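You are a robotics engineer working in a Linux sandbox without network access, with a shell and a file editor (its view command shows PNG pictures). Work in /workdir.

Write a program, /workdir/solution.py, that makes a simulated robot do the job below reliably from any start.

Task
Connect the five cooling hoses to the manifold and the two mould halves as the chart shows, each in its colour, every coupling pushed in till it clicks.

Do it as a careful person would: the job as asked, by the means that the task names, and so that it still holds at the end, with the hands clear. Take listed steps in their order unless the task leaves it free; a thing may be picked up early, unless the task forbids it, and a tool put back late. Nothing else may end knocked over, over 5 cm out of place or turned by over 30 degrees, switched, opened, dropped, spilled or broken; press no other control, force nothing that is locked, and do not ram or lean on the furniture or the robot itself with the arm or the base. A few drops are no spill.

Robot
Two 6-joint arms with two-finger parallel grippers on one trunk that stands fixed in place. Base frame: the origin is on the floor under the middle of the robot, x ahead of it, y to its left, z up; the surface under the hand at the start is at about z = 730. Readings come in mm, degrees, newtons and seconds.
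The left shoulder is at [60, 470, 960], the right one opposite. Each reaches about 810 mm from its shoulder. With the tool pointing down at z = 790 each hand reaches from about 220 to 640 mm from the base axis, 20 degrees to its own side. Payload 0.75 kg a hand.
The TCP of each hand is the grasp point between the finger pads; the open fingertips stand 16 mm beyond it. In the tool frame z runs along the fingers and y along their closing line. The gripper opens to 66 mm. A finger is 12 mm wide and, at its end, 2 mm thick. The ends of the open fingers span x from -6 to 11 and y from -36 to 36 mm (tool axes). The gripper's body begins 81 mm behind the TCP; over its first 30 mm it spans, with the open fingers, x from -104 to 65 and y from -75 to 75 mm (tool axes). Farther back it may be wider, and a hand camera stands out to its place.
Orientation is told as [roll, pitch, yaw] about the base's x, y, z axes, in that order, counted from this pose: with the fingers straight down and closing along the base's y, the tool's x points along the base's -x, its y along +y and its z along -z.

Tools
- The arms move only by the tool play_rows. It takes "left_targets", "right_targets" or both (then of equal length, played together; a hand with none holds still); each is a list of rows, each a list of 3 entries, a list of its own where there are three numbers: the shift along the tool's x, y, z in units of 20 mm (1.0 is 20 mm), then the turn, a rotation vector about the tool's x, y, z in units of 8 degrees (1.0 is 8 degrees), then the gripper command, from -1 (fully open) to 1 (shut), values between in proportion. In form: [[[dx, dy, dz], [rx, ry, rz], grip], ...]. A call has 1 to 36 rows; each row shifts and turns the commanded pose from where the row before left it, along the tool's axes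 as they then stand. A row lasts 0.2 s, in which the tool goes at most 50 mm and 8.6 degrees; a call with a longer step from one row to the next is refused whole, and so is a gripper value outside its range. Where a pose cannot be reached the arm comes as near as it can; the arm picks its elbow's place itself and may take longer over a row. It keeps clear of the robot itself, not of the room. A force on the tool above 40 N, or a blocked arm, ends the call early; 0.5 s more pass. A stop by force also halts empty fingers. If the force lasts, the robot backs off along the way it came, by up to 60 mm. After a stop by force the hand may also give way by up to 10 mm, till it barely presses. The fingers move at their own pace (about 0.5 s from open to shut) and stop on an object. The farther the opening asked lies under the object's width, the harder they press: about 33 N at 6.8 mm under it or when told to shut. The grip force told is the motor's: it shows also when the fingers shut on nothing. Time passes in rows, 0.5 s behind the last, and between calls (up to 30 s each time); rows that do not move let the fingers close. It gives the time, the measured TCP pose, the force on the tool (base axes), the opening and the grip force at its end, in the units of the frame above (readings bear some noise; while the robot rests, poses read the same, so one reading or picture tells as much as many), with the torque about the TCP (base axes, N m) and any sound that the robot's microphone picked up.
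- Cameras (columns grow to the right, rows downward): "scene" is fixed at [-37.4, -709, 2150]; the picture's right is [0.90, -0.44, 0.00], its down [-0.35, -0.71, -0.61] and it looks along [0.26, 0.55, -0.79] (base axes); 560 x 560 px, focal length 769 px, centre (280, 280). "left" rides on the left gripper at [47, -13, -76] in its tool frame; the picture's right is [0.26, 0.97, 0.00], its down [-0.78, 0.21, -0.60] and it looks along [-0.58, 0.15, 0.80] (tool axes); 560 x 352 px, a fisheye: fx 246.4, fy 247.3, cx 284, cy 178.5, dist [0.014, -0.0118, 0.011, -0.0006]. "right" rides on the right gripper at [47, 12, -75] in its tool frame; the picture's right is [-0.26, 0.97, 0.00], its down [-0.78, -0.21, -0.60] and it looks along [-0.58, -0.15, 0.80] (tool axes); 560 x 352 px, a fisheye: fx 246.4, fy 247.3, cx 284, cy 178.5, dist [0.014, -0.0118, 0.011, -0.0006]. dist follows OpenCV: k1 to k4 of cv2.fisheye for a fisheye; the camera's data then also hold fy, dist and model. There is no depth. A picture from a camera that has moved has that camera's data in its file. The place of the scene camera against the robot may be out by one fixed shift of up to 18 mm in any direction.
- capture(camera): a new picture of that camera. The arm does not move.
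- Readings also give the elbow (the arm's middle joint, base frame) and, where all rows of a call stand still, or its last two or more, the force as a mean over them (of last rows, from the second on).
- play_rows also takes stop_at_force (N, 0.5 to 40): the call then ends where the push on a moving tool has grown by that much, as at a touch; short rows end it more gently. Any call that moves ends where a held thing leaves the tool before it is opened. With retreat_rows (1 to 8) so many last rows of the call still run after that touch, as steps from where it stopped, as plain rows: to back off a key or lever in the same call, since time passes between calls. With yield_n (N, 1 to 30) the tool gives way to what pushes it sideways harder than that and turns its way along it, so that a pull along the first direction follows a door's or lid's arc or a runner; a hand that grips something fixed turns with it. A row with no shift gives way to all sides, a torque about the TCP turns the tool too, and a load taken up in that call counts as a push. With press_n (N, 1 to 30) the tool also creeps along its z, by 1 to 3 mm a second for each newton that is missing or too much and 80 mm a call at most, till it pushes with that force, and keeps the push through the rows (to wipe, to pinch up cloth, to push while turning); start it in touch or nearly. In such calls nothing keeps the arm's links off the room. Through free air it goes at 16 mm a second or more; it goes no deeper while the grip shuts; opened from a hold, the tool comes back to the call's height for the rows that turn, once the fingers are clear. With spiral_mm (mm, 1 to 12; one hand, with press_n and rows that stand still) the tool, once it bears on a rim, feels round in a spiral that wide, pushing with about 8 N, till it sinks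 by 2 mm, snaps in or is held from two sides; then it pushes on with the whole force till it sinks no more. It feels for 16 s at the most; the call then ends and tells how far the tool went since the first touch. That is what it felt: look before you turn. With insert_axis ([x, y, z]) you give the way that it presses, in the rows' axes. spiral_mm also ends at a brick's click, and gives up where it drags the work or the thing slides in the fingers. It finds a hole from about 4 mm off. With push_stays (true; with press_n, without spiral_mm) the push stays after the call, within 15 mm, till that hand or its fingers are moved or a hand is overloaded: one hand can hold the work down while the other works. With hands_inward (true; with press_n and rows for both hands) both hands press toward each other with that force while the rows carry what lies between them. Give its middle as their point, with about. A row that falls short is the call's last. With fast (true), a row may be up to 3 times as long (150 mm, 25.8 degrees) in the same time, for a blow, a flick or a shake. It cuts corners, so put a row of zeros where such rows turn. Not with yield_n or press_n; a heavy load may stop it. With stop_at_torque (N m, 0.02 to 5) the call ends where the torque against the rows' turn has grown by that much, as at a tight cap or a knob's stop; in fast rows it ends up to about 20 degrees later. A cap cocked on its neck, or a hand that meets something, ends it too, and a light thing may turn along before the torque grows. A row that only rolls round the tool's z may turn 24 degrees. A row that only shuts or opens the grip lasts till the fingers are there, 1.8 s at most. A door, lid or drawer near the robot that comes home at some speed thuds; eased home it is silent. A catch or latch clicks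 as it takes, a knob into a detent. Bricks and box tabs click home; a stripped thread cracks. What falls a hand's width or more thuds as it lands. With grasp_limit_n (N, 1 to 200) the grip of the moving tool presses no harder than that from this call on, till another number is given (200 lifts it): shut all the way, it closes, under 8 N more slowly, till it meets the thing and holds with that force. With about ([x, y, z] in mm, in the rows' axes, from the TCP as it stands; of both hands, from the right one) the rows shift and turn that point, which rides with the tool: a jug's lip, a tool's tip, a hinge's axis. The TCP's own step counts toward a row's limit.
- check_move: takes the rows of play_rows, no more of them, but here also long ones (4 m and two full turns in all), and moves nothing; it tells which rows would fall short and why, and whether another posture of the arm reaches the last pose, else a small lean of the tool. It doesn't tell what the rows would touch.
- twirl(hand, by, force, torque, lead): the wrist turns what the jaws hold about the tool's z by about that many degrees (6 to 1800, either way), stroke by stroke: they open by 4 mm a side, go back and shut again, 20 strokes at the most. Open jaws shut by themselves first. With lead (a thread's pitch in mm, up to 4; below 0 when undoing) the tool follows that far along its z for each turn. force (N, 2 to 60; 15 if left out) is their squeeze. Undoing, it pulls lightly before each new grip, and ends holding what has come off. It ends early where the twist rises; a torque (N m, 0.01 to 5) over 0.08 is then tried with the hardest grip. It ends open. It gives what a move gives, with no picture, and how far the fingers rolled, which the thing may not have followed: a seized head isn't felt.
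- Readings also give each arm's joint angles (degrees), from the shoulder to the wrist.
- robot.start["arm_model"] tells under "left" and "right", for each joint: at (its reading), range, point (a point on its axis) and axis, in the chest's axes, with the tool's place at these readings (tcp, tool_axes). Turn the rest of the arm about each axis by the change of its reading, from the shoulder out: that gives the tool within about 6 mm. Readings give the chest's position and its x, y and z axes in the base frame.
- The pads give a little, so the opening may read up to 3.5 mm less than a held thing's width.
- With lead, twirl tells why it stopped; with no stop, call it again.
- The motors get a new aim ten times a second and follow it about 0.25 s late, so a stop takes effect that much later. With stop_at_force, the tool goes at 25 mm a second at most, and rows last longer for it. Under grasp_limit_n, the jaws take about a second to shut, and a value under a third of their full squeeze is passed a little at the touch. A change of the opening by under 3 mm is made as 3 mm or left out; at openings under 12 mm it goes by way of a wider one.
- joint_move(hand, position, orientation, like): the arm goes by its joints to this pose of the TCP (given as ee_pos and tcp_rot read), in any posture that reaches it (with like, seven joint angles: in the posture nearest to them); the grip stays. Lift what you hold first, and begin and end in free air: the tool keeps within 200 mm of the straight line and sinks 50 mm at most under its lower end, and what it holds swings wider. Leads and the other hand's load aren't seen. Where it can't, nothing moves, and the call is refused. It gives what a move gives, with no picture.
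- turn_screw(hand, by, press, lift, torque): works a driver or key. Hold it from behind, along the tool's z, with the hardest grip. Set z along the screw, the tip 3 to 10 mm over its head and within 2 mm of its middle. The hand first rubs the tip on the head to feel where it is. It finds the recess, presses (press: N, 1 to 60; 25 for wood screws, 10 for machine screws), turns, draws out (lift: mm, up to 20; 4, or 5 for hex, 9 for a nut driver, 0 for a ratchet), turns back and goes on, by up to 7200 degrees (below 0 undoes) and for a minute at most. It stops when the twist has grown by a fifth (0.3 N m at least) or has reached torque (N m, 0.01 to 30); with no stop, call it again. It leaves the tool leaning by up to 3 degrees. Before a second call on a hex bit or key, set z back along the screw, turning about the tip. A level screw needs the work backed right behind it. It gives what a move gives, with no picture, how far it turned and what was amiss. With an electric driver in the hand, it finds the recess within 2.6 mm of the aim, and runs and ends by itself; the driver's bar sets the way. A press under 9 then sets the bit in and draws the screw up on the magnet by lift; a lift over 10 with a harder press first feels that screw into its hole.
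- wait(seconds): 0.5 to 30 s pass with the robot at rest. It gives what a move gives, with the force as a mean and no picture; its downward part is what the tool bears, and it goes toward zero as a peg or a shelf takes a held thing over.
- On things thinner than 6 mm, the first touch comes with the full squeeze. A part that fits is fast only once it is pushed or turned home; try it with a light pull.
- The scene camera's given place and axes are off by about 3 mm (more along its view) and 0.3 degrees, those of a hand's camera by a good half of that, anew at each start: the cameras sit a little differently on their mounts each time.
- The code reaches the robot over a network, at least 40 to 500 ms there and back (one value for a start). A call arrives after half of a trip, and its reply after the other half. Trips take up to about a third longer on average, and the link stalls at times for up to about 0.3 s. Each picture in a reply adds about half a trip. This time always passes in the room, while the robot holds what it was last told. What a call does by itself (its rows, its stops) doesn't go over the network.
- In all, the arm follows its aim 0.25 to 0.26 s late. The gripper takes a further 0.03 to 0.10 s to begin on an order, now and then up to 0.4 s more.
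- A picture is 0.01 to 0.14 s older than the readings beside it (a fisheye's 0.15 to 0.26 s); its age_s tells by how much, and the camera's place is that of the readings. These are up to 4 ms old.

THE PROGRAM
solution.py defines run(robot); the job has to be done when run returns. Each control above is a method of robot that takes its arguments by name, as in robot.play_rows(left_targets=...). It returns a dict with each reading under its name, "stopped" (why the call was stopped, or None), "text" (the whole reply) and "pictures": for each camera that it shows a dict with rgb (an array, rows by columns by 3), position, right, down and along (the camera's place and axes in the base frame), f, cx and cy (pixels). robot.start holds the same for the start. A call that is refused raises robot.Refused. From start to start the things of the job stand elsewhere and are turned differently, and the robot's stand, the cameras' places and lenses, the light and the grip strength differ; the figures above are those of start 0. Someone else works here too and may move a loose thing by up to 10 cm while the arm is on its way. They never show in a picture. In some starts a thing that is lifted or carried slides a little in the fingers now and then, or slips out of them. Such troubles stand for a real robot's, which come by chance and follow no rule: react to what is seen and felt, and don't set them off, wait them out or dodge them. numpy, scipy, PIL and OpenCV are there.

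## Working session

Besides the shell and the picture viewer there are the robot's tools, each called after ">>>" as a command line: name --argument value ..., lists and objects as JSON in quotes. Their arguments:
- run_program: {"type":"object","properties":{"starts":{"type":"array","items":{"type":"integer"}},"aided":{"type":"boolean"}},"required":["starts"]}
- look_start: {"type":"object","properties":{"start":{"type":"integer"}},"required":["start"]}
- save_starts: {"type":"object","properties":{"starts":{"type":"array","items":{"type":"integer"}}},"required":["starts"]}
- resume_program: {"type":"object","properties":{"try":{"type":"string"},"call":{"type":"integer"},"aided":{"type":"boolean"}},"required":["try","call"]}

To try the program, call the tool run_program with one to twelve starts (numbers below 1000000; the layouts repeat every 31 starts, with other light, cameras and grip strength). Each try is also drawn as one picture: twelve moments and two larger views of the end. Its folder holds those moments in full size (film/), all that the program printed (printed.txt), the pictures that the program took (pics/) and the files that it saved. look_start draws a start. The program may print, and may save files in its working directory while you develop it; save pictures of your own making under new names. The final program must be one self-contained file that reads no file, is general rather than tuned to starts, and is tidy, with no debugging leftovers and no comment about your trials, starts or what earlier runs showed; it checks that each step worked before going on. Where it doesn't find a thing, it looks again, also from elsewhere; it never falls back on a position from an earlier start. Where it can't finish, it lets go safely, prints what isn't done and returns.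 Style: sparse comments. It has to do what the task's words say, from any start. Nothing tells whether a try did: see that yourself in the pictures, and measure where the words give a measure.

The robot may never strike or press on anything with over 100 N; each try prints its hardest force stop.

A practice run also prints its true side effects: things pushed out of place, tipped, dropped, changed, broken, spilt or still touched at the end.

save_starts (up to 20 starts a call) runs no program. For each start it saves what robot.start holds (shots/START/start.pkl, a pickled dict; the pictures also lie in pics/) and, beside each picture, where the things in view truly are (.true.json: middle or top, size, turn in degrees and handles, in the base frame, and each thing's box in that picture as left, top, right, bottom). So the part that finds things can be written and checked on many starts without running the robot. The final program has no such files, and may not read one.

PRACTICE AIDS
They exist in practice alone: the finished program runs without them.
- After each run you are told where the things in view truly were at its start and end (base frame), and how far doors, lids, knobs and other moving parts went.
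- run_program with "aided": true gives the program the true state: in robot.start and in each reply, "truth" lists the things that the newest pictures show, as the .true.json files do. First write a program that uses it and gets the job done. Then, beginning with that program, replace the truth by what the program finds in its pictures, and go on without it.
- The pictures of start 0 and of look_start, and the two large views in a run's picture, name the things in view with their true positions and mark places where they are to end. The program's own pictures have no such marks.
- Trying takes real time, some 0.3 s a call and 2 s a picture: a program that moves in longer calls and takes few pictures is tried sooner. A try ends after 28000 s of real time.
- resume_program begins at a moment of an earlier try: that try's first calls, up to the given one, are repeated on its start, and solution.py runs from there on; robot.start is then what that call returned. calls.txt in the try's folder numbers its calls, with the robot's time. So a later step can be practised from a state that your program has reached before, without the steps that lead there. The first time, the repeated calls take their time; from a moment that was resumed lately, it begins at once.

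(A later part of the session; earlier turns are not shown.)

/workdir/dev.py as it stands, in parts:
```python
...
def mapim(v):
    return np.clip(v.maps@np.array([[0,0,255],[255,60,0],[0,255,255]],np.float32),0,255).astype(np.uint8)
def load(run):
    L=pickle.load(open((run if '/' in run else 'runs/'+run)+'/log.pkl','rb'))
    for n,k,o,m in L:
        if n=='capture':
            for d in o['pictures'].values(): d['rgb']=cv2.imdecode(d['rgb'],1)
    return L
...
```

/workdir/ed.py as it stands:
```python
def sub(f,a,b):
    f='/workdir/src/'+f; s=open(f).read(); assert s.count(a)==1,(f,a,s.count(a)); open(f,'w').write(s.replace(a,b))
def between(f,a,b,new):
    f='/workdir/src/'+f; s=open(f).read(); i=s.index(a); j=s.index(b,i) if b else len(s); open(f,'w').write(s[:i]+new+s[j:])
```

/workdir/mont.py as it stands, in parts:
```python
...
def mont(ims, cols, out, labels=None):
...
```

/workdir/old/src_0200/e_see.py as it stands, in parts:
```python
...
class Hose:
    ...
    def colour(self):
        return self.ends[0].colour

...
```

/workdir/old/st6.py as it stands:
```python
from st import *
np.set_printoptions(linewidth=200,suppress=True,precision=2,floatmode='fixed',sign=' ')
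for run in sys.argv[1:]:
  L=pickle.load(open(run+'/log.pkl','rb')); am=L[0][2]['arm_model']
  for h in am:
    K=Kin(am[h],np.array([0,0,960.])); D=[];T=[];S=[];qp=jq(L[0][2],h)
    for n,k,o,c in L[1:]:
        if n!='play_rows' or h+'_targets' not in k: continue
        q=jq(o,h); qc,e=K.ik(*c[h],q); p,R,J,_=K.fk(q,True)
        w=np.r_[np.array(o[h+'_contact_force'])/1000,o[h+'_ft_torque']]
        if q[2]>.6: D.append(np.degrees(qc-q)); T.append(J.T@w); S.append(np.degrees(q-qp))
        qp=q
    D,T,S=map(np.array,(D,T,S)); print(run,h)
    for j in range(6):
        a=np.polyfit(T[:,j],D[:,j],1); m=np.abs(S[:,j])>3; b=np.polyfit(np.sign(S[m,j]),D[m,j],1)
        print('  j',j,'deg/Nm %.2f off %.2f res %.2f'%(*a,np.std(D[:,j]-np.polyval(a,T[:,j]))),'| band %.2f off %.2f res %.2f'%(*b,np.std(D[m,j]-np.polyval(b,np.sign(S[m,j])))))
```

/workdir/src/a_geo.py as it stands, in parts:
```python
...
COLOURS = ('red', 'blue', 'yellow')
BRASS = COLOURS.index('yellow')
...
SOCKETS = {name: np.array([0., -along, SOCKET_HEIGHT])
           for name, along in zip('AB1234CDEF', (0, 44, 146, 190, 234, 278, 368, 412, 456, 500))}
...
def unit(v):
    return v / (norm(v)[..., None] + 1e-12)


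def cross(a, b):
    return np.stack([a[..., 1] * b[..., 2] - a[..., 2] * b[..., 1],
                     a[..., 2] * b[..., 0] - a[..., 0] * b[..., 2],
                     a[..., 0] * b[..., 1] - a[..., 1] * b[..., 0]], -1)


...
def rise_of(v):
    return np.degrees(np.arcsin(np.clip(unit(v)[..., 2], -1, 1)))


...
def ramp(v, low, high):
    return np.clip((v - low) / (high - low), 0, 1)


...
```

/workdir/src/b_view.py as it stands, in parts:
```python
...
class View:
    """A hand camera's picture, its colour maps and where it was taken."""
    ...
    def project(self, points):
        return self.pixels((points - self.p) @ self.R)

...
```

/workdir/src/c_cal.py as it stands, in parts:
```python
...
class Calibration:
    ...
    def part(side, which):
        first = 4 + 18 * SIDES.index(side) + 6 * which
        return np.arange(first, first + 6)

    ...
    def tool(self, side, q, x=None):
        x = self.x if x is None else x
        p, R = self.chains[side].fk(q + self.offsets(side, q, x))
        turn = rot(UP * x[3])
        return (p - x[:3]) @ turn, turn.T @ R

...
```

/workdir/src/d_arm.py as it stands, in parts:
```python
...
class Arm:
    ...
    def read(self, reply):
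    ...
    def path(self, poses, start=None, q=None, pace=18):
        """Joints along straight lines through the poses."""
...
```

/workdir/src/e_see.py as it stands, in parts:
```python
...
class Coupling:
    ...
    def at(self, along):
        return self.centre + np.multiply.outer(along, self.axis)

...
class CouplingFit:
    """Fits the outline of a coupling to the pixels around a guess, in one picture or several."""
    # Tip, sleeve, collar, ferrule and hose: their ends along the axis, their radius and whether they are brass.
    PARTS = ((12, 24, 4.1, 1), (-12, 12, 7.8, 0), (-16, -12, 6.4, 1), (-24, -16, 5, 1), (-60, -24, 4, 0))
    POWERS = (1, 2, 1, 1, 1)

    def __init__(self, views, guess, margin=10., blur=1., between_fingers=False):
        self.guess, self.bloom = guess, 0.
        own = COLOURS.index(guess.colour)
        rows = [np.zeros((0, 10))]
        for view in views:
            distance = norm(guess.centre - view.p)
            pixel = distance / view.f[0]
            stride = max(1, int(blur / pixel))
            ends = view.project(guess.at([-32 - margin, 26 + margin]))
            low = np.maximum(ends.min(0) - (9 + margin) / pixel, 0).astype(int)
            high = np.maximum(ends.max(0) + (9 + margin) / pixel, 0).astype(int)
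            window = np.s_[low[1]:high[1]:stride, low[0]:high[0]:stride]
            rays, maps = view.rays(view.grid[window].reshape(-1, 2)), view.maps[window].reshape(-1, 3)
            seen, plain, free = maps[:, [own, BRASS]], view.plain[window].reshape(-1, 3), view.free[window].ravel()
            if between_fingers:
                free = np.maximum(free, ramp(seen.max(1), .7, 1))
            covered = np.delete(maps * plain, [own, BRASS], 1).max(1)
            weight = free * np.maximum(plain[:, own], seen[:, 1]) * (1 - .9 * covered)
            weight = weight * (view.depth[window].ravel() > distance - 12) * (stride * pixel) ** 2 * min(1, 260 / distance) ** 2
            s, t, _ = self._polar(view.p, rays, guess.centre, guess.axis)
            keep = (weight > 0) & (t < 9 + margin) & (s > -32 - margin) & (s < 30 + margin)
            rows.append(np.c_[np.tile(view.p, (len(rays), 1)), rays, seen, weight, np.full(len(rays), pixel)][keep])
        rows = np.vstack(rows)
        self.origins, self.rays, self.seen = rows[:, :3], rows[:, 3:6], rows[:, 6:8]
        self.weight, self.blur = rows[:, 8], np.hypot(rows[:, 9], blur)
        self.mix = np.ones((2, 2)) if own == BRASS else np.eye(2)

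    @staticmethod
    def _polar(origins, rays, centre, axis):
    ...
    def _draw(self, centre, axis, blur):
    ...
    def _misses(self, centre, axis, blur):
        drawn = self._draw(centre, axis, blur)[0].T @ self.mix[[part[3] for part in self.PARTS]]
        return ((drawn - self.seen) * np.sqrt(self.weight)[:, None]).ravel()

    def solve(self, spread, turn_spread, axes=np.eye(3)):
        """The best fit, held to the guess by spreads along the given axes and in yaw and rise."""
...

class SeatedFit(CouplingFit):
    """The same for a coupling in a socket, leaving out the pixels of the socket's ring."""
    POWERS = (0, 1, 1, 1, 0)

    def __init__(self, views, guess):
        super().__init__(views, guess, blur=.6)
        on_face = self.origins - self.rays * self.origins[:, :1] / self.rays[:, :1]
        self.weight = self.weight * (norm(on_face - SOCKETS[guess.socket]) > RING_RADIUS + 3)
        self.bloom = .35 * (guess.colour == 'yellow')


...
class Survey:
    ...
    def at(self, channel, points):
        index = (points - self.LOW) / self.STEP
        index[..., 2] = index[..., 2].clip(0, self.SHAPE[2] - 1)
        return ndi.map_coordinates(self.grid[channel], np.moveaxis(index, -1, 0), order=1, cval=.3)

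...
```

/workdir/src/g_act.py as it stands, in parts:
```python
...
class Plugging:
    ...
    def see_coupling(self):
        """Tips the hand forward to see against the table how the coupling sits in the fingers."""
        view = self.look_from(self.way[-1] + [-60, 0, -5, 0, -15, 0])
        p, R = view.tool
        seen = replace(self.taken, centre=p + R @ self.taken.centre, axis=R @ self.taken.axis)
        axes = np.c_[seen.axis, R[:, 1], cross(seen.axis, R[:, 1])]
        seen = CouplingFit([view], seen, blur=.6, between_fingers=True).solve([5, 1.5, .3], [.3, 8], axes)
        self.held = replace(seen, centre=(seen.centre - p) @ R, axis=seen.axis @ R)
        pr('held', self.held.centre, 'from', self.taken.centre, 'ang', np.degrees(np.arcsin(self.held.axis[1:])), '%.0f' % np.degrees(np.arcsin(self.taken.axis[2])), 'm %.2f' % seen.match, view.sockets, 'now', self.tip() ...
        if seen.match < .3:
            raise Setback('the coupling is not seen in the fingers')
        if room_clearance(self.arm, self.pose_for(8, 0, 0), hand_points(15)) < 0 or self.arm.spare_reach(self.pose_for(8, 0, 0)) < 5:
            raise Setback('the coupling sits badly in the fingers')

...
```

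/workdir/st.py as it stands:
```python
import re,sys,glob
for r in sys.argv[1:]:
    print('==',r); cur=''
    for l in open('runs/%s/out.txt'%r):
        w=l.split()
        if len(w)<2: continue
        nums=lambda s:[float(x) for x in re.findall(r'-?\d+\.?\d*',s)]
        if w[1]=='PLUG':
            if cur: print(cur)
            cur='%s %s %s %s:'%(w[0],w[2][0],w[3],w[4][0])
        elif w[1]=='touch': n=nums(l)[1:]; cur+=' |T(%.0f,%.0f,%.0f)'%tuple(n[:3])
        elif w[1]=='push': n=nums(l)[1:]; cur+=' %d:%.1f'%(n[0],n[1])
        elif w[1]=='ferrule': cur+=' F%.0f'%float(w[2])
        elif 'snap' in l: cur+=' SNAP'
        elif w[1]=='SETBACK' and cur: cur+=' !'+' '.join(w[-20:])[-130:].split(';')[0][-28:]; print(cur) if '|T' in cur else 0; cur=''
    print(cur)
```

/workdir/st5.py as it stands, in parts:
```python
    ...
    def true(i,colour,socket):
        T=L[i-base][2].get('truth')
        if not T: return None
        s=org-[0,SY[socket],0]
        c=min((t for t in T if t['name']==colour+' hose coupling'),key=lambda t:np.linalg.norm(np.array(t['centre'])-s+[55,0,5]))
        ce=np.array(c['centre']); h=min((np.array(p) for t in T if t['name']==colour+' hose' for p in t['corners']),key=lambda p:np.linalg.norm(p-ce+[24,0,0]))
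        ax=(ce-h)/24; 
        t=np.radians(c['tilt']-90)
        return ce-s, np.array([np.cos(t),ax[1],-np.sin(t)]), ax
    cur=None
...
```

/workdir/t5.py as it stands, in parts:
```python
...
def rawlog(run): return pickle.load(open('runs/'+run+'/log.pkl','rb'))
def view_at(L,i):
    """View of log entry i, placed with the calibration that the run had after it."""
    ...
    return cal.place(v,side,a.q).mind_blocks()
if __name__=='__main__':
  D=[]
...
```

```bash
cd /workdir; sed -i 's/np.array(\[np.cos(t),ax\[1\],-np.sin(t)\])/np.array([np.cos(t),ax[1],np.sin(t)])/' st5.py; python3 st5.py 031; python3 st6.py; python3 - <<'E'
import pickle,numpy as np
np.set_printoptions(linewidth=220,suppress=True,precision=1)
R=[r for r in pickle.load(open('/tmp/att.pkl','rb')) if r['true']]
for r in R:
    c,ax,ax2=r['true']; e=c+24*ax-(r['est']+[-1,0,-.4])+[2,0,-1]
    if r['socket'] in '1234': print(r['run'][9:],r['hcall'],r['socket'],r['k'],'OK' if r['ok'] else '  ','m %.2f'%r['m'],'d',r['held']-r['taken'],'dpitch %.1f'%(r['ang'][1]-r['pitch']),'true dpitch %.0f'%(-np.degrees(np.arcsin(r['htrue'][1][2]))-15),'tilt then %.0f'%np.degrees(ax[2]),'e',e,np.array(r['push'][:2])[:,1])
E
```

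```text
A left 6 err [-4.6 -0.6  1.5] [1.2 1.2 0.5] true at touch [-4.  -0.4  0.8] [1.2 0.9 0.8] tilt [-0.4 -2.3] [0.9 0.5] ok 0.83
B left 6 err [-4.5 -0.5  1.4] [1.2 0.7 0.8] true at touch [-4.3 -0.4  0.8] [1.  1.  0.9] tilt [-0.4 -2.7] [0.9 1.1] ok 0.83
1 left 6 err [-3.1 -0.3  0.9] [1.1 0.6 0.8] true at touch [-3.4 -0.5  0.2] [1.  0.6 0.8] tilt [ 0.  -0.8] [0.  0.9] ok 1.00
2 left 6 err [-2.1 -0.2  0.5] [1.2 0.9 0.9] true at touch [-2.7 -0.2 -0.5] [0.7 0.8 1.8] tilt [-0.8 -1.2] [1.1 0.7] ok 0.83
3 left 6 err [-3.4 -0.  -0.3] [1.9 0.6 1. ] true at touch [-3.9 -0.5 -0.9] [2.4 1.  1.3] tilt [ 0.  -3.3] [0.  3.1] ok 1.00
4 left 7 err [-4.7 -0.1  1.1] [2.5 1.3 2. ] true at touch [-4.6 -0.5  0.7] [2.6 1.4 2. ] tilt [ 0.3 -3.7] [1.5 1. ] ok 1.00
C left 5 err [-2.7  1.2  1. ] [1.  0.4 1. ] true at touch [-3.6  0.5  1. ] [0.6 0.5 1. ] tilt [ 0.  -0.4] [0.  0.5] ok 0.80
D left 4 err [-1.9  1.7 -0.5] [1.9 0.9 2.3] true at touch [-3.5  0.8 -1.5] [0.7 0.7 2.6] tilt [ 0. -2.] [1.7 3.7] ok 0.75
E left 4 err [-1.1  2.  -0.5] [1.7 0.7 1.5] true at touch [-3.1  1.  -1.3] [0.6 1.5 2.3] tilt [2.4 0.7] [0.  0.8] ok 0.75
F right 6 err [-3.3  0.   0.6] [2.4 0.9 1.9] true at touch [-4.   0.9  0.2] [2.1 1.  2.1] tilt [ 0. -3.] [0.  1.3] ok 0.50
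32 298 4 0 OK m 0.59 d [-4.2  0.1  1.5] dpitch -3.9 true dpitch -0 tilt then -5 e [-4.1 -0.5  0.4] [ 6.5 10.5]
32 352 2 0    m 0.50 d [-0.4 -0.9  0.3] dpitch -0.2 true dpitch -0 tilt then -1 e [ 2.4  0.7 -2.3] [-2.7]
32 363 2 1 OK m 0.58 d [ 0.1 -0.5  0.1] dpitch -0.4 true dpitch -1 tilt then 0 e [-0.8 -0.4 -0.7] [7.2 9. ]
32 543 3 0 OK m 0.60 d [ 2.1  0.5 -0.6] dpitch 0.1 true dpitch 1 tilt then -1 e [-1.  -0.2 -0.5] [4.7 8.9]
32 634 1 0 OK m 0.48 d [-0.5  0.3  0.2] dpitch 0.1 true dpitch 1 tilt then -1 e [-3.1 -1.2  1.3] [ 5.3 10.5]
33 227 3 0 OK m 0.68 d [0.  0.9 0.1] dpitch -1.7 true dpitch -0 tilt then -2 e [-0.6  0.5 -0.3] [7.1 9.3]
33 315 2 0 OK m 0.66 d [ 1.2  0.1 -0.2] dpitch 0.4 true dpitch -0 tilt then 0 e [ 0.4  1.2 -0.2] [5.1 7.7]
33 441 4 0 OK m 0.68 d [-5.7  2.3  1.9] dpitch -8.4 true dpitch -2 tilt then -5 e [-8.  -2.   4.3] [6.8 6.9]
33 589 4 0 OK m 0.66 d [-1.2  0.5  0.5] dpitch -3.3 true dpitch -0 tilt then -4 e [-2.6  1.8 -0.4] [4.9 9.1]
33 634 1 0 OK m 0.63 d [ 1.3  0.6 -0.3] dpitch -0.9 true dpitch -2 tilt then 0 e [-0.2  0.4 -0.3] [3.9 8.9]
34 295 3 0 OK m 0.64 d [ 3.2  1.5 -1. ] dpitch 0.1 true dpitch -0 tilt then -1 e [ 0.4  0.7 -0.9] [2.8 7.1]
34 410 4 0 OK m 0.51 d [-0.9  2.2  0.3] dpitch -1.0 true dpitch 1 tilt then -2 e [-2.1 -1.6  0.9] [ 5.6 10.1]
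34 513 2 0 OK m 0.43 d [0.2 1.9 0. ] dpitch -1.3 true dpitch -0 tilt then -2 e [-1.2 -0.2 -0.1] [4.  8.5]
34 603 1 0 OK m 0.32 d [-3.2  2.1  1.1] dpitch 0.5 true dpitch -0 tilt then 0 e [-1.4 -0.1  0.5] [4.6 9.1]
52 281 4 0 OK m 0.78 d [0.  1.9 0.2] dpitch -2.6 true dpitch -0 tilt then -4 e [-0.9  1.3 -1. ] [5.  8.4]
52 419 3 0 OK m 0.70 d [-3.7  2.2  1.9] dpitch -10.1 true dpitch -0 tilt then -10 e [-5.  -0.5 -3.3] [6.6 8.5]
52 827 2 0 OK m 0.65 d [-0.3  2.   0.2] dpitch 0.3 true dpitch -0 tilt then -1 e [-0.9 -0.8  0.8] [4.6 9. ]
52 991 1 0 OK m 0.41 d [-0.1  2.   0. ] dpitch -1.3 true dpitch -0 tilt then -2 e [-1.5 -0.6 -0.4] [4.9 8.5]
55 116 1 0 OK m 0.63 d [-4.1 -0.4  1.5] dpitch -1.9 true dpitch -0 tilt then -2 e [-1.  -0.8 -1.3] [4.4 7.4]
55 217 2 0 OK m 0.77 d [-1.   0.3  0.4] dpitch -1.0 true dpitch -0 tilt then -1 e [-0.7 -1.  -0.8] [4.2 7.9]
55 506 3 0 OK m 0.68 d [0.1 1.2 0. ] dpitch -3.3 true dpitch -0 tilt then -4 e [-2.6 -1.  -1.3] [4.3 8.5]
55 742 4 0 OK m 0.73 d [-1.4  0.1  0.6] dpitch -2.1 true dpitch -0 tilt then -3 e [ 0.1  0.3 -2.3] [3.1 7.3]
59 307 3 0 OK m 0.66 d [0.2 0.4 0.1] dpitch -0.7 true dpitch -0 tilt then -2 e [ 0.3  0.2 -1.3] [3.7 8. ]
59 493 2 0 OK m 0.53 d [-0.1  0.3  0.2] dpitch -1.3 true dpitch -0 tilt then -2 e [-0.7 -1.1 -0.5] [7.5 9.5]
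59 582 1 0 OK m 0.56 d [0.4 0.4 0. ] dpitch 0.5 true dpitch 1 tilt then 0 e [ 0.4  0.2 -0.5] [3.4 7.8]
59 710 4 0 OK m 0.71 d [-1.9  0.7  0.9] dpitch -2.0 true dpitch -0 tilt then -3 e [-1.3 -0.1 -1.5] [4.5 8.3]
```

```bash
cd /workdir; cat > t18.py <<'E'
exec(open('t5.py').read().split("if __name__")[0])
A=[r for r in pickle.load(open('/tmp/att.pkl','rb'))]
def fit(r,v,spread=(5,1.5,.3),turn=(.3,8)):
    p,R=v.tool; t=np.radians(r['pitch']); ax=np.array([-np.cos(t),0,np.sin(t)])
    seen=Coupling(r['colour'],p+R@r['taken'],R@ax); axes=np.c_[seen.axis,R[:,1],cross(seen.axis,R[:,1])]
    F=CouplingFit([v],seen,blur=.6,between_fingers=True); s=F.solve(spread,turn,axes)
    return F,s,seen
if __name__=='__main__':
  ims=[];names=[]
  for a in sys.argv[1:]:
    run,c=a.split(':'); r=[r for r in A if r['run']==run and r['hcall']==int(c)][0]
    L=rawlog(run); v=view_at(L,int(c)); F,s,g=fit(r,v); print(a,np.round(F.shares,2).tolist(),'%.2f'%s.match,(s.centre-g.centre)@g.axis,rise_of(s.axis)-rise_of(g.axis))
    u=v.project(g.centre).astype(int); w=np.s_[u[1]-50:u[1]+60,u[0]-35:u[0]+35]; k=4
    big=lambda im: cv2.resize(im[w],None,fx=k,fy=k,interpolation=cv2.INTER_NEAREST)
    im=big(np.clip(v.rgb[...,::-1]*1.6,0,255).astype(np.uint8)); m=big(mapim(v)); m[big((v.plain[...,COLOURS.index(r['colour'])]<.5).astype(np.uint8))>0,1]=90
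    for cp,col in((g,(0,255,0)),(s,(255,0,255))):
        for t in(-24,-12,12,24):
            q=((v.project(cp.at(t))-u+[35,50]+.5)*k).astype(int); cv2.circle(im,tuple(q),2,col,-1); cv2.circle(m,tuple(q),2,col,-1)
    ims.append(np.hstack([im,m])); names.append(a)
  mont(ims,3,'v/a.png',names)
E
python3 t18.py 031_start52:419 031_start33:441 031_start32:298 031_start34:603 031_start34:513 031_start52:325
```

```text
031_start52:419 [0.76, 1.17, 1.4, 1.25, 0.84] 0.70 3.9995252025782606 9.824446120590933
031_start33:441 [0.73, 1.27, 1.62, 1.28, 0.84] 0.68 6.011478516820888 8.42006104679227
031_start32:298 [0.62, 1.24, 1.59, 1.27, 0.86] 0.59 4.488425115527429 3.850207869907253
031_start34:603 [0.28, 1.19, 1.66, 1.2, 0.97] 0.32 3.3829395175137265 -0.4792305272270756
031_start34:513 [0.38, 1.21, 1.6, 1.22, 0.99] 0.43 -0.18153187798428083 1.3353508409295998
031_start52:325 [1.08, 1.26, 1.6, 1.25, 1.01] 1.06 0.22165972599210482 3.2172563599997606
```

View /workdir/v/a.png

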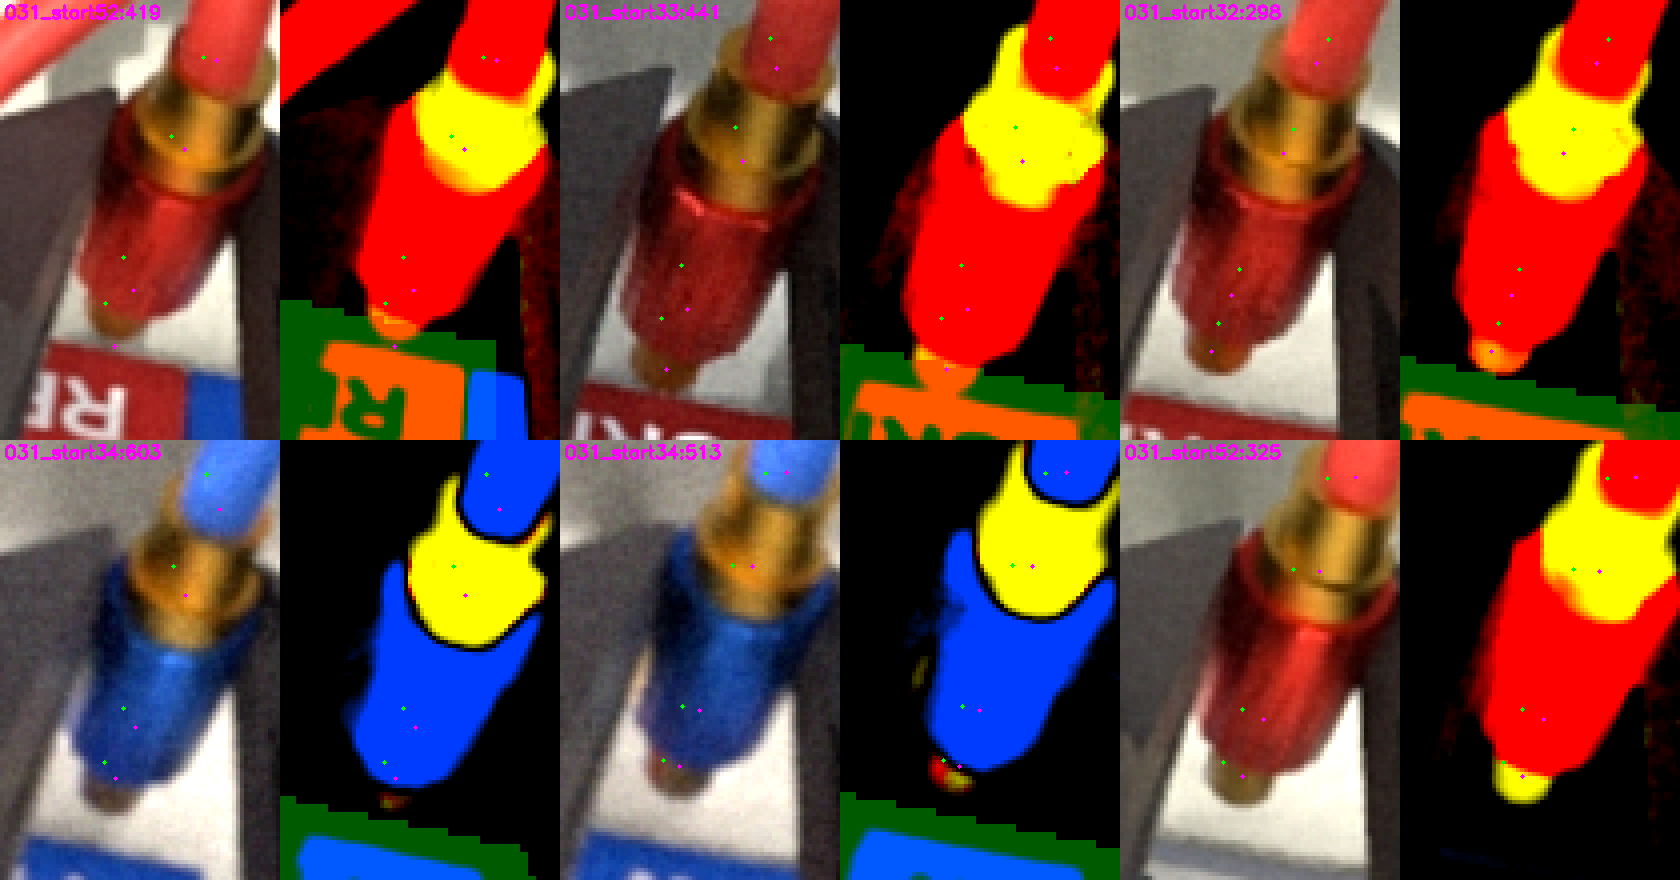

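```bash
cd /workdir; python3 - <<'E'
exec(open('/workdir/ed.py').read())
sub('e_see.py','''    POWERS = (1, 2, 1, 1, 1)

    def __init__(self, views, guess, margin=10., blur=1., between_fingers=False):''','''    POWERS = (1, 2, 1, 1, 1)

    def __init__(self, views, guess, margin=10., blur=1.):''')
sub('e_see.py','''            seen, plain, free = maps[:, [own, BRASS]], view.plain[window].reshape(-1, 3), view.free[window].ravel()
            if between_fingers:
                free = np.maximum(free, ramp(seen.max(1), .7, 1))
            covered = np.delete(maps * plain, [own, BRASS], 1).max(1)
            weight = free * np.maximum''','''            seen, plain = maps[:, [own, BRASS]], view.plain[window].reshape(-1, 3)
            covered = np.delete(maps * plain, [own, BRASS], 1).max(1)
            weight = self._in_sight(view.free[window].ravel(), seen) * np.maximum''')
sub('e_see.py','''        self.mix = np.ones((2, 2)) if own == BRASS else np.eye(2)

''','''        self.colours = (np.ones((2, 2)) if own == BRASS else np.eye(2))[[part[3] for part in self.PARTS]]

    def _in_sight(self, free, seen):
        return free

    def _colours(self, covers):
        return self.colours

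''')
sub('e_see.py','''        drawn = self._draw(centre, axis, blur)[0].T @ self.mix[[part[3] for part in self.PARTS]]
        return ((drawn - self.seen)''','''        covers = self._draw(centre, axis, blur)[0]
        return ((covers.T @ self._colours(covers) - self.seen)''')
sub('e_see.py','''class SeatedFit(CouplingFit):''','''class HeldFit(CouplingFit):
    """The same for a coupling between the fingers. Its tip mirrors the block ahead, and so may have any colour."""
    POWERS = (0, 2, 1, 1, 1)

    def _in_sight(self, free, seen):
        return np.maximum(free, ramp(seen.max(1), .7, 1))

    def _colours(self, covers):
        tip = covers[0] ** 2 * self.weight
        return np.vstack([(tip @ self.seen + self.colours[0]) / (tip.sum() + 1), self.colours[1:]])


class SeatedFit(CouplingFit):''')
sub('g_act.py','CouplingFit([view], seen, blur=.6, between_fingers=True)','HeldFit([view], seen, blur=.6)')
sub('g_act.py','[-60, 0, -5, 0, -15, 0]','[-65, 0, -5, 0, -15, 0]')
E
sed -i 's/CouplingFit(\[v\],seen,blur=.6,between_fingers=True)/HeldFit([v],seen,blur=.6)/' t18.py
cat > t19.py <<'E'
exec(open('t18.py').read().split("if __name__=='__main__':\n  ims")[0])
import os
if not os.path.exists('/tmp/hv.pkl'):
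    D=[];last=None
    for r in A:
        if r['run']!=last: L=rawlog(r['run']); last=r['run']
        v=view_at(L,r['hcall']); del v.grid,v.light,v.gold,v.cal,v.arm,v.rgb,v.truth; v.maps=v.maps.astype(np.float16); v.plain=v.plain.astype(np.float16); D.append(vars(v))
    pickle.dump(D,open('/tmp/hv.pkl','wb'))
D=pickle.load(open('/tmp/hv.pkl','rb')); grid=np.dstack(np.meshgrid(np.arange(560),np.arange(352)))
def run(**k):
    out={}
    for r,d in zip(A,D):
        v=View.__new__(View); vars(v).update(d); v.grid=grid; v.maps=v.maps.astype(np.float32); v.plain=v.plain.astype(np.float32)
        F,s,g=fit(r,v,**k); c,ax,_=r['htrue']
        e=c+24*ax+[2,0,-1]-(s.at(24)-SOCKETS[r['socket']])
        ray=unit(s.at(24)-v.p); up=unit(cross(ray,v.tool[1][:,1]))
        out.setdefault((r['colour'],r['socket'] in '1234'),[]).append([s.match,rise_of(s.axis)-rise_of(ax),(s.centre-g.centre)@g.axis,e@up,e@ray,e@v.tool[1][:,1]])
    for k,o in sorted(out.items()): o=np.array(o); print(k,len(o),'m min %.2f'%o[:,0].min(),'pitch,along,up,ray,y',o[:,1:].mean(0),o[:,1:].std(0),np.abs(o[:,1]).max().round(1))
for k in (dict(),dict(turn=(.3,3)),dict(turn=(.3,1.5))): print(k); run(**k)
E
python3 t19.py
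```

```text
{}
('blue', False) 14 m min 0.90 pitch,along,up,ray,y [ 1.3  0.6 -0.5 -1.6 -0.1] [1.1 2.5 0.8 2.  1.2] 3.1
('blue', True) 13 m min 0.93 pitch,along,up,ray,y [ 0.8  0.6 -0.7  0.6 -0.7] [0.9 1.5 0.6 1.9 0.6] 2.2
('red', False) 16 m min 0.92 pitch,along,up,ray,y [ 3.1  2.5 -1.1 -1.5 -0.3] [1.2 1.7 0.6 3.  1. ] 5.1
('red', True) 13 m min 0.89 pitch,along,up,ray,y [ 3.   1.  -1.6 -0.6  0.1] [2.1 2.3 1.2 2.3 0.7] 9.2
('yellow', False) 14 m min 0.76 pitch,along,up,ray,y [-0.8 -1.2  1.   0.3  7.5] [ 3.4  3.2  3.2  3.1 15.1] 8.7
{'turn': (0.3, 3)}
('blue', False) 14 m min 0.93 pitch,along,up,ray,y [ 0.5  0.3 -0.1 -1.6 -0.1] [2.  2.2 1.4 2.  1.2] 6.0
('blue', True) 13 m min 0.94 pitch,along,up,ray,y [ 0.6  0.5 -0.6  0.6 -0.7] [0.8 1.5 0.5 1.9 0.6] 1.9
('red', False) 16 m min 0.98 pitch,along,up,ray,y [ 2.2  2.3 -0.7 -1.5 -0.3] [1.  1.6 0.7 3.  1. ] 3.9
('red', True) 13 m min 0.86 pitch,along,up,ray,y [ 2.1  0.7 -1.1 -0.5  0.2] [0.9 2.1 0.8 2.2 0.7] 4.1
('yellow', False) 14 m min 0.75 pitch,along,up,ray,y [-0.8 -1.1  0.9  0.2  7.5] [ 3.4  3.2  3.3  3.2 15.1] 9.0
{'turn': (0.3, 1.5)}
('blue', False) 14 m min 0.93 pitch,along,up,ray,y [-0.   0.2  0.2 -1.5 -0.1] [2.4 1.9 1.6 2.  1.1] 8.4
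('blue', True) 13 m min 0.94 pitch,along,up,ray,y [ 0.4  0.5 -0.5  0.6 -0.7] [0.7 1.5 0.5 1.8 0.6] 1.3
('red', False) 16 m min 1.02 pitch,along,up,ray,y [ 0.4  1.7  0.2 -1.4 -0.4] [1.9 1.7 1.2 2.9 1. ] 3.8
('red', True) 13 m min 0.85 pitch,along,up,ray,y [ 1.2  0.3 -0.7 -0.4  0.2] [0.5 1.9 0.9 2.2 0.7] 1.9
('yellow', False) 14 m min 0.74 pitch,along,up,ray,y [-0.8 -1.   0.8  0.1  7.5] [ 3.6  3.2  3.4  3.3 15.2] 9.7
```

```bash
cd /workdir && wc -l src/*.py && cat mk.sh && cat src/z_run.py && cat src/h_job.py
```

```text
   200 src/a_geo.py
   119 src/b_view.py
   127 src/c_cal.py
   153 src/d_arm.py
   333 src/e_see.py
   391 src/f_plan.py
   279 src/g_act.py
   158 src/h_job.py
    63 src/y_log.py
    34 src/z_e1.py
    23 src/z_e2.py
    31 src/z_e3.py
    36 src/z_e4.py
    26 src/z_e5.py
    12 src/z_h.py
    16 src/z_r2.py
     6 src/z_run.py
    15 src/z_t1.py
    25 src/z_t2.py
  2047 total
cd /workdir; cat src/[a-w]_*.py src/y_log.py $1 > solution.py; python3 -m py_compile solution.py
def run(robot):
    job = begin(robot); job.ROUNDS = 28
    try:
        pr('END', job.work(), sorted(job.plugged))
    except Exception: pr(traceback.format_exc())
    finally: save()


# ---------------------------------------------------------------- the job

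class Job:
    ROUNDS = 45

    def __init__(self, robot):
        self.rig = Rig(robot)
        self.plugged = self.rig.plugged
        self.hoses, self.failures = [], []
        self.survey = None
        self.vain_rounds, self.shifts = 0, Counter()
        self.reseated, self.doubtful = [], []

    def all_plugged(self):
        return len(self.plugged) == len(SOCKETS)

    def find_mould(self):
        """Looks for the manifold's rings from several places, then shows the sockets to both hands."""
        rig = self.rig
        left, right = rig.arms
        for x, y, pitch in ((350, 220, 5), (300, 100, 5), (400, 320, 5), (280, 200, 25), (420, 120, 20), (300, 380, 20), (400, 20, 10)):
            rig.swing({left: np.array([x, y, 210, 0, pitch, 0.]), right: np.array([330, -300, 210, 0, 5, 0.])})
            rig.look(left)
            if rig.calibration.found:
                self.tour(SURVEY_STOPS[::-1])
                return

    def tour(self, stops):
        views = []
        for arm in self.rig.arms:
            arm.grip = -1.
        for stop in stops:
            self.rig.swing(dict(zip(self.rig.arms, stop)))
            views += [self.rig.look(arm) for arm in self.rig.arms]
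        return views

    def look_round(self):
        """Surveys the table, from other places after rounds that brought nothing."""
        aside = (0, 0, 35, -35)[self.vain_rounds % 4]
        self.survey = Survey(self.tour(SURVEY_STOPS + aside * np.array([0, 1, 0, -.25, 0, 0])))
        self.hoses = [hose for colour in COLOURS for hose in self.survey.hoses(colour, self.plugged, self.hoses)]
        show(self)

    def options(self, moves):
        """The cheapest moves, each with a cost and a grasp to plug its end at once, or with none to shift the end first."""
        for move in sorted(moves, key=lambda move: move.cost() + move.hose.distance() / 30)[:8]:
            hose, end = move.hose, move.hose.end(move.which)
            if move.pushing and self.vain_rounds < 8:
                continue
            cost = move.sequel + hose.distance() / 30 + 3 * (not hose.sure)
            yield cost + move.shifting() + 1.5 * (1 + self.shifts[move.socket]), move, None
            known = end and (hose.sure or not hose.sockets())
            grasp = known and plan_plugging(self.rig.arms, self.hoses, hose, end, move.socket, self.failures)
            pr('  option', hose.colour, move.which, move.socket, '%.0f' % hose.line[:, 0].mean(), 'snags %.1f cover %.1f sequel %.1f' % (move.snags, move.cover, move.sequel), grasp and '%s %.1f' % (grasp.arm.side, grasp.cost))
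            if grasp:
                yield cost + move.snags + .4 * grasp.cost, move, grasp

    def plug(self, grasp, socket):
        pr('PLUG', grasp.colour, socket, grasp.arm.side, grasp.pose(), grasp.opening, tag('plug' + socket))
        self.failures.append(grasp)
        Plugging(self.rig, pick(self.rig, grasp), socket).run()
        self.failures.pop()
        self.reseated.clear()
        self.shifts.clear()
        self.vain_rounds = 0

    def shift(self, grasp, way, socket):
        """Lays an end that is hidden, snagged, hemmed in or out of reach at a better place."""
        pr('SHIFT', grasp.colour, socket, grasp.arm.side, grasp.coupling is not None, grasp.pose(), grasp.opening, 'by', way[1][:4], '%.0f' % way[2][2], 'to', way[-1][:4], tag('shift'))
        self.failures.append(grasp)
        self.shifts[socket] += 1
        pick(self.rig, grasp)
        carry(self.rig, grasp.arm, way[:-1])
        lower(self.rig, grasp.arm)
        grasp.arm.laden = False

    def step(self):
        """Makes the cheapest move. Hoses that are begun, behind the sockets' face or at the table's edge go first."""
        self.vain_rounds += 1
        order = Order(self.hoses)
        moves = list(order.moves(order.unfinished, order.legs))
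        pressing = ([move for move in moves if move.hose.sockets()],
                    [move for move in moves if move.hose.line[:, 0].max() > 5],
                    [move for move in moves if move.hose.line[:, 0].min() < TABLE_EDGE + 18])
        for group in (*pressing, moves) if self.vain_rounds % 5 else (moves,):
            for _, move, grasp in sorted(self.options(group), key=lambda option: option[0]):
                if grasp:
                    return self.plug(grasp, move.socket)
                plan = Shift(self.rig.arms, self.hoses, order.legs, move, self.failures).plan(self.survey)
                if plan:
                    return self.shift(*plan, move.socket)

    def look_at_seats(self):
        """The plugged couplings that stand farther out than their neighbours or are not seen, and the sockets of the latter."""
        rig, proud, unseen = self.rig, {}, set(self.plugged)
        for side, sockets, pose in CHECK_STOPS:
            arm, sockets = rig.arms[SIDES.index(side)], self.plugged & set(sockets)
            if sockets:
                arm.grip = -1.
                rig.swing({arm: at_height(pose, TRAVEL_HEIGHT), rig.other(arm): PARKED[rig.other(arm).side]})
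                rig.move(arm, pose, rest=2)
                view = rig.look(arm)
                fits = [SeatedFit([view], seated_in(socket)).solve([5, 4, .5], [5, 1]) for socket in sorted(sockets)]
                pr('seats', *['%s %s %.2f' % (f.socket, f.centre - SOCKETS[f.socket], f.match) for f in fits])
                fits = [fit for fit in fits if fit.match > .3]
                usual = np.median([fit.centre[0] for fit in fits] + [-SEATED])
                unseen -= {fit.socket for fit in fits}
                proud.update({fit.socket: fit for fit in fits if fit.centre[0] < usual - 2})
        return [*proud.values(), *map(seated_in, sorted(unseen))], unseen

    def check_seats(self):
        """Pushes doubtful couplings home again, twice at the most. Tells whether none was left to push."""
        self.doubtful, unseen = self.look_at_seats()
        couplings = [coupling for coupling in self.doubtful if self.reseated.count(coupling.socket) < 2]
        for coupling in couplings:
            pr('RESEAT', coupling.socket, coupling.centre, tag('reseat'))
            self.reseated.append(coupling.socket)
            if not reseat(self.rig, coupling):
                self.plugged -= unseen & {coupling.socket}
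            self.clear_hands()
        return not couplings

    def clear_hands(self):
        """Lays down what a hand still holds, and lifts both hands clear."""
        for arm in self.rig.arms:
            if arm.laden and arm.opening > 3:
                with suppress(Setback):
                    lower(self.rig, arm)
            for _ in range(3):
                if arm.laden or arm.pose()[2] < TRAVEL_HEIGHT - 25:
                    with suppress(Setback):
                        let_go(self.rig, arm)

    def work(self):
        """Works by rounds till all couplings are seen to be home, and tells whether they are."""
        troubled = False
        for _ in range(self.ROUNDS):
            try:
                if not self.rig.calibration.found:
                    self.find_mould()
                    continue
                if troubled or self.vain_rounds % 4 == 3 or self.all_plugged():
                    troubled = False
                    if self.check_seats() and self.all_plugged():
                        self.rig.swing({arm: PARKED[arm.side] for arm in self.rig.arms})
                        return True
                if not self.all_plugged():
                    tag('survey')
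                    self.look_round()
                    self.step()
            except Setback as setback:
                print('Setback:', setback)
                pr('SETBACK', setback)
                troubled = any(arm.pose()[2] < CARRY_HEIGHT + 20 and arm.grip > 0 for arm in self.rig.arms)
            self.clear_hands()
        return False
```

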